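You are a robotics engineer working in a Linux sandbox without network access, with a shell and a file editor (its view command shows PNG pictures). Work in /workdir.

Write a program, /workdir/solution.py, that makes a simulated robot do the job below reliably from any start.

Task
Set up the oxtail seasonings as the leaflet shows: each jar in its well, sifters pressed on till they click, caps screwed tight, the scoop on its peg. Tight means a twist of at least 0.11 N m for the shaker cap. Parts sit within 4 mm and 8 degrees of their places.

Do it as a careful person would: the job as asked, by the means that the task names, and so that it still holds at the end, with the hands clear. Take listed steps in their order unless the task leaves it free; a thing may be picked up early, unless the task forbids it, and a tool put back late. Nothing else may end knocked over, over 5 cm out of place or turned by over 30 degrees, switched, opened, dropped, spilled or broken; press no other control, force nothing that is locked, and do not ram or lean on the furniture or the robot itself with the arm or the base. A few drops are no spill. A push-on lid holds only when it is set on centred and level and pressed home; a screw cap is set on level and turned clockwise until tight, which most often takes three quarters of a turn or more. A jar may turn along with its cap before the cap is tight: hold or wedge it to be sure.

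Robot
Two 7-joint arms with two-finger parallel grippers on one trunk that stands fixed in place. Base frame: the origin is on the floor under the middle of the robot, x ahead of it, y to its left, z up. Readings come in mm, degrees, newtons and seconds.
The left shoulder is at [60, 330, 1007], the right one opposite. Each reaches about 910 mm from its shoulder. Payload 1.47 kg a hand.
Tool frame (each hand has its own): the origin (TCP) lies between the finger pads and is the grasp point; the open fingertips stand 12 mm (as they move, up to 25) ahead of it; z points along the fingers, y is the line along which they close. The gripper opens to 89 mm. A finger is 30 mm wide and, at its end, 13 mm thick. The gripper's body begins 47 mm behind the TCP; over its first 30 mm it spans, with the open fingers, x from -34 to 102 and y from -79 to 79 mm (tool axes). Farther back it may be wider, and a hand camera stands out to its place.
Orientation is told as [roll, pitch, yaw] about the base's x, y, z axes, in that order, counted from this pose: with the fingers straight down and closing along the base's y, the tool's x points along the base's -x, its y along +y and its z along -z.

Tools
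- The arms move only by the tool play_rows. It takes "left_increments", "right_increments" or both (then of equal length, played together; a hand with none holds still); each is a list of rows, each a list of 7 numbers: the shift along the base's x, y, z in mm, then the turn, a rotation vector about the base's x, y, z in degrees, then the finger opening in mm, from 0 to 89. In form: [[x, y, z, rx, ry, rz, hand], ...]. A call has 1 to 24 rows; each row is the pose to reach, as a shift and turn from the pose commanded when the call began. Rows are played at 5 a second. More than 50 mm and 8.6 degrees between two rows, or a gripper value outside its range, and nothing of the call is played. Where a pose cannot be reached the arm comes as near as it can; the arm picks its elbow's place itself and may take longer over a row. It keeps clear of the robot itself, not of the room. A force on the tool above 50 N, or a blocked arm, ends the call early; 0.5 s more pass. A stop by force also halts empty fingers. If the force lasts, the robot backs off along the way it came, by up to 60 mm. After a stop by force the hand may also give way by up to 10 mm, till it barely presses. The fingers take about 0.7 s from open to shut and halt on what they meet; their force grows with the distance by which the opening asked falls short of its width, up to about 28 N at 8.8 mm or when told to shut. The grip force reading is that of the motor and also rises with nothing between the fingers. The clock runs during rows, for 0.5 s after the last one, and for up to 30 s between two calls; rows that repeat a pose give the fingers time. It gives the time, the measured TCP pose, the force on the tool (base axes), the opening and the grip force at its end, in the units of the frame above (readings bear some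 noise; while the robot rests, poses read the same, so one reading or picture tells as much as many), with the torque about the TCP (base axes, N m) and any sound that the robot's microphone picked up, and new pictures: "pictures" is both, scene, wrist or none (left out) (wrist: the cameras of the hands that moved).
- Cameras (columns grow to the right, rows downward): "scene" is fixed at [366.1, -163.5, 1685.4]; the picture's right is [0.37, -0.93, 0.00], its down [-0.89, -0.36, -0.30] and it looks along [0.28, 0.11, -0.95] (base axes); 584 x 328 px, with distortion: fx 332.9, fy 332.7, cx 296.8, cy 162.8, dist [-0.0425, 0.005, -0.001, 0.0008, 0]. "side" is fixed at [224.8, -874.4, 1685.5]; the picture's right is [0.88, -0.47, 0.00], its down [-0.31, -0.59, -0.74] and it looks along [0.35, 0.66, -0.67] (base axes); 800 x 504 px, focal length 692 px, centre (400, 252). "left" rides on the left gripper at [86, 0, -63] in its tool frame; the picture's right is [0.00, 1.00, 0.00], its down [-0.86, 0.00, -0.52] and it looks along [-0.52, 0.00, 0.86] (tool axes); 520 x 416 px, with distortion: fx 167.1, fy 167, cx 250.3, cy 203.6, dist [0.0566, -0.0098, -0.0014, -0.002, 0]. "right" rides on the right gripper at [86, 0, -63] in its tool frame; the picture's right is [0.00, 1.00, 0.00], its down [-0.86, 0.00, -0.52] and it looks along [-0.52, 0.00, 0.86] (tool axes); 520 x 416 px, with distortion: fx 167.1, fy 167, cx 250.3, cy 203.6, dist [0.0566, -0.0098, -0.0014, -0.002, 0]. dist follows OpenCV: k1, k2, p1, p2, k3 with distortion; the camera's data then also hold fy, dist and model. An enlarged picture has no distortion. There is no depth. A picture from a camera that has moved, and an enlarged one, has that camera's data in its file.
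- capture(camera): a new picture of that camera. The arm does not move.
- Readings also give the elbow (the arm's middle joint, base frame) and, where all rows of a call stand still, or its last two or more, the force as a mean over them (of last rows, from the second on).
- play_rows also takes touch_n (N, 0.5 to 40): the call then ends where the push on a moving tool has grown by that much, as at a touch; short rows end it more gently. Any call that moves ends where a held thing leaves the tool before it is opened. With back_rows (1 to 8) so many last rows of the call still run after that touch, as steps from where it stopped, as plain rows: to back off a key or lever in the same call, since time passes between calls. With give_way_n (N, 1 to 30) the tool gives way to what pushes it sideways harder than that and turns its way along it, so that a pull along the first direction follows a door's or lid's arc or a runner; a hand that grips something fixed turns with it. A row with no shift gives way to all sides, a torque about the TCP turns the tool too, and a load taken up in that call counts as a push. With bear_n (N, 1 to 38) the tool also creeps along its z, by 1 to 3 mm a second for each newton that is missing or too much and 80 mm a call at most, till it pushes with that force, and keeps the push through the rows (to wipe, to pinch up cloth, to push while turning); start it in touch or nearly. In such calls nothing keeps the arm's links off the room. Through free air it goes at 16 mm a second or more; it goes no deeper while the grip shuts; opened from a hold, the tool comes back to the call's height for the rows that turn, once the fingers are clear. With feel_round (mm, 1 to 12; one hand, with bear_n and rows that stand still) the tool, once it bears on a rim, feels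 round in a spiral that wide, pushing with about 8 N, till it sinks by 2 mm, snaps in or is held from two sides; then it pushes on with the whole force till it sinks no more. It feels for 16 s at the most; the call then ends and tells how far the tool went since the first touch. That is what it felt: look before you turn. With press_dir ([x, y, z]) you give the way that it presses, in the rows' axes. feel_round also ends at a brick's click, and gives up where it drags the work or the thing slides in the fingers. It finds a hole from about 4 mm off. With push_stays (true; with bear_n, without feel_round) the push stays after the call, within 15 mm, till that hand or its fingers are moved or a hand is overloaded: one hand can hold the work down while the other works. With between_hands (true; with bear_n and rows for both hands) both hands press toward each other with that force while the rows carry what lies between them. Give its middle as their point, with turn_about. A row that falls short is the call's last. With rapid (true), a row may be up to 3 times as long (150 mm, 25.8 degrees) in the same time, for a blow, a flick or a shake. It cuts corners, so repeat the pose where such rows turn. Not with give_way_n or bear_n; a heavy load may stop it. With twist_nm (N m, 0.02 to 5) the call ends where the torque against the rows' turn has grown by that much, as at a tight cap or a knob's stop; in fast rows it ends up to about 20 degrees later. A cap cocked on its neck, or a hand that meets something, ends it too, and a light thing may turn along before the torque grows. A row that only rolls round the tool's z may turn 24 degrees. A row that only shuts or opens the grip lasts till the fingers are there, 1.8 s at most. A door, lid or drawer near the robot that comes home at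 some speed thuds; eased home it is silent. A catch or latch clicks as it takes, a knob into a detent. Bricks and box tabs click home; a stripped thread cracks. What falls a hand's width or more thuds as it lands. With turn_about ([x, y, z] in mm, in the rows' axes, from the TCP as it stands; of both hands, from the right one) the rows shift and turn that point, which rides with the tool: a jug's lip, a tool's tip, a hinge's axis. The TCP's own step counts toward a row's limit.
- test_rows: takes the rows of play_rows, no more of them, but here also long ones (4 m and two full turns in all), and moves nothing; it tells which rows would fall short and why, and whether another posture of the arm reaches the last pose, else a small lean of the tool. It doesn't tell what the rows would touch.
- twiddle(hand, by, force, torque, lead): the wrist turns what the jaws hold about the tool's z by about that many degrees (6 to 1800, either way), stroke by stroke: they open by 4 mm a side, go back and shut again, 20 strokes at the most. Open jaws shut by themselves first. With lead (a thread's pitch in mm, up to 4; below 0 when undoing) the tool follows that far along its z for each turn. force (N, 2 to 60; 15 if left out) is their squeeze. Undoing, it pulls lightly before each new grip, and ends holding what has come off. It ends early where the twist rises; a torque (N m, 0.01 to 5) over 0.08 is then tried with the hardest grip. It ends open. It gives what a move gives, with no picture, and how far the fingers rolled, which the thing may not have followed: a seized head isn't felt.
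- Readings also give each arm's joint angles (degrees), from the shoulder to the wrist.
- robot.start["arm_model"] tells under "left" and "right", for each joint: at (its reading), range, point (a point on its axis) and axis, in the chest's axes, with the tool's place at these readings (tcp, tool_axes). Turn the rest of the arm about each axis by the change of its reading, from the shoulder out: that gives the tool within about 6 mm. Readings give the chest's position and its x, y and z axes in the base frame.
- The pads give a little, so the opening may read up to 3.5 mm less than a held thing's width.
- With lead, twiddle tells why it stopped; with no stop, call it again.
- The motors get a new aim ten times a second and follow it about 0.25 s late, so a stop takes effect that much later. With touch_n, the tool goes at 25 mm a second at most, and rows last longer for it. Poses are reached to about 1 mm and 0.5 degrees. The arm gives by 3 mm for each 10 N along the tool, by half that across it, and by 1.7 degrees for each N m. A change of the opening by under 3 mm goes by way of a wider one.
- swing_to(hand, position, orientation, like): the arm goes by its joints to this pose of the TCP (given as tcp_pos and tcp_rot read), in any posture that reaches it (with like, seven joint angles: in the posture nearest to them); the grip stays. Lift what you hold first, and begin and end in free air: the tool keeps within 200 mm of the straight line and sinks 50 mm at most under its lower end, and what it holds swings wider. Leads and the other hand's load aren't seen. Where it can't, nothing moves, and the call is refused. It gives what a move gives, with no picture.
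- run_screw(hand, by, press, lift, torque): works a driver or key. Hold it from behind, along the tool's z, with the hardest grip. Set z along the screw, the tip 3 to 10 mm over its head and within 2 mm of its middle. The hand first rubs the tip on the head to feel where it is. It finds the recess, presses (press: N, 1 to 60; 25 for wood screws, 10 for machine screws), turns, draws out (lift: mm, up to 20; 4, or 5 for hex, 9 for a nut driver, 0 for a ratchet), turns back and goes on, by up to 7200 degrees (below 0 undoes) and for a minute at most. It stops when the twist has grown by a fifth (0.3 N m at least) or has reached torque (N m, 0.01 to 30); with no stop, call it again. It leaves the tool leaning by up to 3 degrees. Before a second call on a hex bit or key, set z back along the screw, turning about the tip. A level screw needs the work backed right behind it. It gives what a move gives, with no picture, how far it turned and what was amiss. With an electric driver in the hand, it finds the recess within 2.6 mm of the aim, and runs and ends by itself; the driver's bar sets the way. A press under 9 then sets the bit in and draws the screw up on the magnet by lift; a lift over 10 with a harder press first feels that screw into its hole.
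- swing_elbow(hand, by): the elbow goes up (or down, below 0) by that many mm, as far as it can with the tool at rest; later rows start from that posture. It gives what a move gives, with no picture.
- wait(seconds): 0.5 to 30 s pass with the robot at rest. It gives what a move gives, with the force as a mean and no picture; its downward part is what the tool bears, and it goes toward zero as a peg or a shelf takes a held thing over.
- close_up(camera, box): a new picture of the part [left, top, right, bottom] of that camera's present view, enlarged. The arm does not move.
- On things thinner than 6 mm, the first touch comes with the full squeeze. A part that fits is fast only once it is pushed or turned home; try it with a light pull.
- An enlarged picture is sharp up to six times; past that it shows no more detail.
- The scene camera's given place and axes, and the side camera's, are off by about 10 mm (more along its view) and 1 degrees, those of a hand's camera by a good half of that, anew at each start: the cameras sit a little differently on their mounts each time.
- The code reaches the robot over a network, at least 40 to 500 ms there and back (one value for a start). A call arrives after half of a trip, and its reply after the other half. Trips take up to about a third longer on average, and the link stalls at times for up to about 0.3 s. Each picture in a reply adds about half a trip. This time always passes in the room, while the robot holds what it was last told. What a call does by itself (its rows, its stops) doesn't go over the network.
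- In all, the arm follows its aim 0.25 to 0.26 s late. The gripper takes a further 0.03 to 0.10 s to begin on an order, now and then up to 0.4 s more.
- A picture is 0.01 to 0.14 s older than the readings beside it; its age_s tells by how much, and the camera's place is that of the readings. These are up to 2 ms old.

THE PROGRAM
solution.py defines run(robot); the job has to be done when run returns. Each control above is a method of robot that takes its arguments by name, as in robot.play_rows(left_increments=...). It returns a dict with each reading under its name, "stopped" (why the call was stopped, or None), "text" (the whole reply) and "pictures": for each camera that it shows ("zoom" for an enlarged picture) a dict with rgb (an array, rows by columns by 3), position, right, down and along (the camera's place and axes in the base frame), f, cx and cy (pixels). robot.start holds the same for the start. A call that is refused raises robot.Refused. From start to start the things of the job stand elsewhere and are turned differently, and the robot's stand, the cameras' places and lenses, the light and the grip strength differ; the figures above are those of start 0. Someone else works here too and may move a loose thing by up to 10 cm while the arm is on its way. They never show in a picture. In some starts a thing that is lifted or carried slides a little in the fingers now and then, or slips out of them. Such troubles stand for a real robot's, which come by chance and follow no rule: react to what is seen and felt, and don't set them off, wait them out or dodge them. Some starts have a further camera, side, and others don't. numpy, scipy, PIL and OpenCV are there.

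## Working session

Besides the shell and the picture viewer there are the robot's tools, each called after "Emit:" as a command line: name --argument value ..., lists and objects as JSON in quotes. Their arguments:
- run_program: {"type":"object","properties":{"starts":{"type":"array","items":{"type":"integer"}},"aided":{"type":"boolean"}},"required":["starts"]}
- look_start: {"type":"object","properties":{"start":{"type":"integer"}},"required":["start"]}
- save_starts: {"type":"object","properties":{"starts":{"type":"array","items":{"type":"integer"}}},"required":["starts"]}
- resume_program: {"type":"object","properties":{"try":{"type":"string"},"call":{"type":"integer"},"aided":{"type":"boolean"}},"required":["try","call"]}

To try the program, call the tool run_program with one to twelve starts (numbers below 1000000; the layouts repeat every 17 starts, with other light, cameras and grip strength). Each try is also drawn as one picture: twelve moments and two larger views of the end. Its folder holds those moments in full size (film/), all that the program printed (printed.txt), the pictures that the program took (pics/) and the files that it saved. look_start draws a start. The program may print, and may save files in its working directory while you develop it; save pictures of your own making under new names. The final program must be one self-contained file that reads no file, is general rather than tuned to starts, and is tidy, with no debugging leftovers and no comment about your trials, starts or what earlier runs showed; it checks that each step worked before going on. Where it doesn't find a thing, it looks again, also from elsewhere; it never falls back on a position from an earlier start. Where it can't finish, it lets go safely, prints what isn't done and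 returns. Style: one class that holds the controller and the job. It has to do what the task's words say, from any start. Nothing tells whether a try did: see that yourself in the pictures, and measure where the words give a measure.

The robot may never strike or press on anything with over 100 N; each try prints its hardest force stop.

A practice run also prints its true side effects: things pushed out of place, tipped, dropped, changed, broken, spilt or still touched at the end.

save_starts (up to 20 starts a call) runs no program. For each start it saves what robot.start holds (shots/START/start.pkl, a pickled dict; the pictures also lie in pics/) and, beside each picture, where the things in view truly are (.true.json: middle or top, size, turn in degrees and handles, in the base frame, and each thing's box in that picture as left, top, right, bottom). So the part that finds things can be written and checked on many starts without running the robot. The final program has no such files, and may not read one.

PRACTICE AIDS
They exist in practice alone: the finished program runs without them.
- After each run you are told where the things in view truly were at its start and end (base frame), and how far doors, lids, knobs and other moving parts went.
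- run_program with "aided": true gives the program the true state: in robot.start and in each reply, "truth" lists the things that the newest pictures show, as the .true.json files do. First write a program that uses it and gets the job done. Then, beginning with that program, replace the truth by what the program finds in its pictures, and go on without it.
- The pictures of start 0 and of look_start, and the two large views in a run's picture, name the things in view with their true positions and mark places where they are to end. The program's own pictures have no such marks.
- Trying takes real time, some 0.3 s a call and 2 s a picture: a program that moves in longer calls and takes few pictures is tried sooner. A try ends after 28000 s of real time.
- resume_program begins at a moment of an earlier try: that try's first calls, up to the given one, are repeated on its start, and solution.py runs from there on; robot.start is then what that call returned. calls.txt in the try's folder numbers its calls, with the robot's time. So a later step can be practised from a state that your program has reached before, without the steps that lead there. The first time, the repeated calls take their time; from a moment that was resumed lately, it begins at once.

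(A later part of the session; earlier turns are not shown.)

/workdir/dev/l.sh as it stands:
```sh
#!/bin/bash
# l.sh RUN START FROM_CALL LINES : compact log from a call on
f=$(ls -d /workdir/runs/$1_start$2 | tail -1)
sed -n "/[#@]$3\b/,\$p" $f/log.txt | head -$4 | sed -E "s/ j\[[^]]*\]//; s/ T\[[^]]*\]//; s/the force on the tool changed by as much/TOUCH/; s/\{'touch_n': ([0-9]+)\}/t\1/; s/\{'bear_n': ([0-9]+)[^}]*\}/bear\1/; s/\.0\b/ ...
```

Emit:
run_program --starts '[1,2,3,4,5,6]' --aided true

```text
start 1: the program ran to its end; ended at 929 s after 338 calls; force stops 0; side effects: none; picture: runs/030_start1/film.png
truly, at the start (base frame, mm): square curry jar middle [575.0, 53.0, 790.0], turned 82.0 degrees; square allspice jar middle [606.0, 275.0, 790.0], turned 136.0 degrees; measuring scoop middle [802.0, -16.0, 749.0], turned -65.0 degrees; sifter middle [565.0, 166.0, 744.0], turned -21.0 degrees; shaker cap middle [612.0, -79.0, 751.0], turned -174.0 degrees; sifter middle [553.0, -155.0, 744.0], turned -39.0 degrees; shaker cap middle [699.0, 227.0, 751.0], turned -120.0 degrees; large curried oxtail piece middle [586.0, -424.0, 761.0], turned 131.0 degrees; large curried oxtail piece middle [654.0, -425.0, 761.0], turned -70.0 degrees
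truly, at the end (base frame, mm): square curry jar middle [722.0, 104.0, 798.0], turned -180.0 degrees; square allspice jar middle [722.0, 16.0, 798.0], turned 180.0 degrees; measuring scoop middle [640.0, -223.0, 749.0], turned -89.0 degrees; sifter middle [722.0, 104.0, 847.0], turned 36.0 degrees; shaker cap middle [612.0, -79.0, 751.0], turned -174.0 degrees; sifter middle [734.0, 69.0, 795.0], turned 16.0 degrees; shaker cap middle [699.0, 227.0, 751.0], turned -120.0 degrees; small curried oxtail piece middle [583.0, -498.0, 761.0], turned -70.0 degrees; large curried oxtail piece middle [586.0, -424.0, 761.0], turned 131.0 degrees; large curried oxtail piece middle [587.0, -575.0, 761.0], turned 64.0 degrees; butcher tray middle [620.0, -500.0, 747.0], turned -90.0 degrees; large curried oxtail piece middle [654.0, -500.0, 761.0], turned -3.0 degrees; pepper sauce pot middle [595.0, 690.0, 756.0], turned -90.0 degrees
Not done: the sifter on the allspice jar, and all later steps

start 2: the program ran to its end; ended at 860 s after 401 calls; force stops 0; side effects: none; picture: runs/030_start2/film.png
truly, at the start (base frame, mm): square curry jar middle [638.0, 242.0, 790.0], turned -121.0 degrees; square allspice jar middle [728.0, 268.0, 790.0], turned -13.0 degrees; measuring scoop middle [570.0, 51.0, 749.0], turned -86.0 degrees; sifter middle [859.0, -173.0, 744.0], turned -180.0 degrees; shaker cap middle [697.0, -313.0, 751.0], turned 64.0 degrees; sifter middle [605.0, -255.0, 744.0], turned -84.0 degrees; shaker cap middle [571.0, -115.0, 751.0], turned 92.0 degrees; pepper sauce pot middle [595.0, 690.0, 756.0], turned -90.0 degrees; large curried oxtail piece middle [586.0, -424.0, 761.0], turned 131.0 degrees
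truly, at the end (base frame, mm): square curry jar middle [721.0, 104.0, 798.0], turned -92.0 degrees; square allspice jar middle [721.0, 17.0, 798.0], turned 89.0 degrees; measuring scoop middle [654.0, 60.0, 757.0], turned -90.0 degrees; sifter middle [721.0, 104.0, 847.0], turned -179.0 degrees; shaker cap middle [721.0, 104.0, 843.0], turned -37.0 degrees; sifter middle [721.0, 17.0, 847.0], turned -49.0 degrees; shaker cap middle [721.0, 17.0, 843.0], turned -102.0 degrees; small curried oxtail piece middle [583.0, -498.0, 761.0], turned -70.0 degrees; large curried oxtail piece middle [587.0, -575.0, 761.0], turned 64.0 degrees; large curried oxtail piece middle [586.0, -424.0, 761.0], turned 131.0 degrees; butcher tray middle [620.0, -500.0, 747.0], turned -90.0 degrees; large curried oxtail piece middle [654.0, -500.0, 761.0], turned -3.0 degrees
All steps are done.

start 3: the program ran to its end; ended at 5637 s after 1922 calls; force stops 0; side effects: none; picture: runs/030_start3/film.png
truly, at the start (base frame, mm): square curry jar middle [552.0, 228.0, 790.0], turned 135.0 degrees; square allspice jar middle [687.0, 418.0, 790.0], turned 152.0 degrees; measuring scoop middle [657.0, -22.0, 749.0], turned 128.0 degrees; sifter middle [740.0, -150.0, 744.0], turned 142.0 degrees; shaker cap middle [551.0, -10.0, 751.0], turned 32.0 degrees; sifter middle [610.0, -216.0, 744.0], turned -56.0 degrees; shaker cap middle [798.0, -22.0, 751.0], turned 99.0 degrees; large curried oxtail piece middle [586.0, -324.0, 761.0], turned 131.0 degrees; large curried oxtail piece middle [654.0, -325.0, 761.0], turned -70.0 degrees; small curried oxtail piece middle [583.0, -398.0, 761.0], turned -70.0 degrees; butcher tray middle [620.0, -400.0, 747.0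], turned -90.0 degrees; large curried oxtail piece middle [654.0, -400.0, 761.0], turned -3.0 degrees
truly, at the end (base frame, mm): square curry jar middle [721.0, 205.0, 798.0], turned 90.0 degrees; square allspice jar middle [722.0, 115.0, 798.0], turned 90.0 degrees; measuring scoop middle [657.0, -22.0, 749.0], turned 128.0 degrees; sifter middle [740.0, -150.0, 744.0], turned 142.0 degrees; shaker cap middle [551.0, -10.0, 751.0], turned 32.0 degrees; sifter middle [857.0, 615.0, 744.0], turned -177.0 degrees; shaker cap middle [798.0, -22.0, 751.0], turned 99.0 degrees; large curried oxtail piece middle [587.0, -475.0, 761.0], turned 64.0 degrees; small curried oxtail piece middle [583.0, -398.0, 761.0], turned -70.0 degrees; large curried oxtail piece middle [586.0, -324.0, 761.0], turned 131.0 degrees; butcher tray middle [620.0, -400.0, 747.0], turned -90.0 degrees; small curried oxtail piece middle [654.0, -476.0, 761.0], turned -3.0 degrees
Not done: the sifter on the curry jar, and all later steps

start 4: the program ran to its end; ended at 1214 s after 490 calls; force stops 0; side effects: none; picture: runs/030_start4/film.png
truly, at the start (base frame, mm): square curry jar middle [575.0, 50.0, 790.0], turned -106.0 degrees; square allspice jar middle [613.0, 331.0, 790.0], turned -137.0 degrees; measuring scoop middle [716.0, 354.0, 749.0], turned 79.0 degrees; sifter middle [622.0, -30.0, 744.0], turned 30.0 degrees; shaker cap middle [718.0, -124.0, 751.0], turned 89.0 degrees; sifter middle [717.0, -39.0, 744.0], turned 171.0 degrees; shaker cap middle [653.0, -139.0, 751.0], turned 179.0 degrees; large curried oxtail piece middle [586.0, -374.0, 761.0], turned 131.0 degrees; large curried oxtail piece middle [654.0, -375.0, 761.0],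 turned -70.0 degrees; small curried oxtail piece middle [583.0, -448.0, 761.0], turned -70.0 degrees
truly, at the end (base frame, mm): square curry jar middle [720.0, 155.0, 798.0], turned -91.0 degrees; square allspice jar middle [721.0, 66.0, 798.0], turned 179.0 degrees; measuring scoop middle [653.0, 110.0, 757.0], turned -89.0 degrees; sifter middle [720.0, 155.0, 847.0], turned 59.0 degrees; shaker cap middle [720.0, 155.0, 843.0], turned 174.0 degrees; sifter middle [721.0, 66.0, 847.0], turned 168.0 degrees; shaker cap middle [721.0, 66.0, 843.0], turned -22.0 degrees; large curried oxtail piece middle [587.0, -525.0, 761.0], turned 64.0 degrees; small curried oxtail piece middle [583.0, -448.0, 761.0], turned -70.0 degrees; large curried oxtail piece middle [586.0, -374.0, 761.0], turned 131.0 degrees; butcher tray middle [620.0, -450.0, 747.0], turned -90.0 degrees
All steps are done.

start 5: the program ran to its end; ended at 2285 s after 702 calls; force stops 0; side effects: sh spoon on the floor; picture: runs/030_start5/film.png
truly, at the start (base frame, mm): square curry jar middle [578.0, 267.0, 790.0], turned 60.0 degrees; square allspice jar middle [826.0, 186.0, 790.0], turned 25.0 degrees; measuring scoop middle [710.0, -76.0, 749.0], turned 93.0 degrees; sifter middle [752.0, 237.0, 744.0], turned 104.0 degrees; shaker cap middle [560.0, 141.0, 751.0], turned -161.0 degrees; sifter middle [831.0, -59.0, 744.0], turned -4.0 degrees; shaker cap middle [607.0, -147.0, 751.0], turned 150.0 degrees; large curried oxtail piece middle [586.0, -374.0, 761.0], turned 131.0 degrees; large curried oxtail piece middle [654.0, -375.0, 761.0], turned -70.0 degrees; small curried oxtail piece middle [583.0, -448.0, 761.0], turned -70.0 degrees
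truly, at the end (base frame, mm): square curry jar middle [721.0, 154.0, 798.0], turned -1.0 degrees; square allspice jar middle [721.0, 67.0, 798.0], turned -90.0 degrees; measuring scoop middle [356.0, 114.0, 9.0], turned 103.0 degrees; sifter middle [721.0, 67.0, 847.0], turned -138.0 degrees; shaker cap middle [721.0, 154.0, 843.0], turned 62.0 degrees; sifter middle [721.0, 154.0, 847.0], turned 14.0 degrees; shaker cap middle [721.0, 67.0, 843.0], turned -15.0 degrees; large curried oxtail piece middle [587.0, -525.0, 761.0], turned 64.0 degrees; small curried oxtail piece middle [583.0, -448.0, 761.0], turned -70.0 degrees; large curried oxtail piece middle [586.0, -374.0, 761.0], turned 131.0 degrees; butcher tray middle [620.0, -450.0, 747.0], turned -90.0 degrees; small curried oxtail piece middle [654.0, -526.0, 761.0], turned -3.0 degrees
Not done: the scoop on its peg

start 6: the program ran to its end; ended at 756 s after 345 calls; force stops 0; side effects: none; picture: runs/030_start6/film.png
truly, at the start (base frame, mm): square curry jar middle [581.0, 219.0, 790.0], turned 47.0 degrees; square allspice jar middle [695.0, 183.0, 790.0], turned 84.0 degrees; measuring scoop middle [563.0, -21.0, 749.0], turned -71.0 degrees; sifter middle [838.0, -49.0, 744.0], turned 9.0 degrees; shaker cap middle [729.0, -322.0, 751.0], turned -120.0 degrees; sifter middle [557.0, -194.0, 744.0], turned 80.0 degrees; shaker cap middle [717.0, -221.0, 751.0], turned 17.0 degrees; large curried oxtail piece middle [586.0, -474.0, 761.0], turned 131.0 degrees
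truly, at the end (base frame, mm): square curry jar middle [721.0, 54.0, 798.0], turned 89.0 degrees; square allspice jar middle [721.0, -34.0, 798.0], turned 178.0 degrees; measuring scoop middle [612.0, -6.0, 749.0], turned -87.0 degrees; sifter middle [721.0, -34.0, 847.0], turned 13.0 degrees; shaker cap middle [721.0, 54.0, 843.0], turned 148.0 degrees; sifter middle [721.0, 54.0, 847.0], turned 125.0 degrees; shaker cap middle [721.0, -34.0, 843.0], turned -75.0 degrees; large curried oxtail piece middle [586.0, -474.0, 761.0], turned 131.0 degrees; small curried oxtail piece middle [583.0, -548.0, 761.0], turned -70.0 degrees; large curried oxtail piece middle [587.0, -625.0, 761.0], turned 64.0 degrees; pepper sauce pot middle [595.0, 640.0, 756.0], turned -90.0 degrees; butcher tray middle [620.0, -550.0, 747.0], turned -90.0 degrees; large curried oxtail piece middle [654.0, -475.0, 761.0], turned -70.0 degrees
Not done: the scoop on its peg
```

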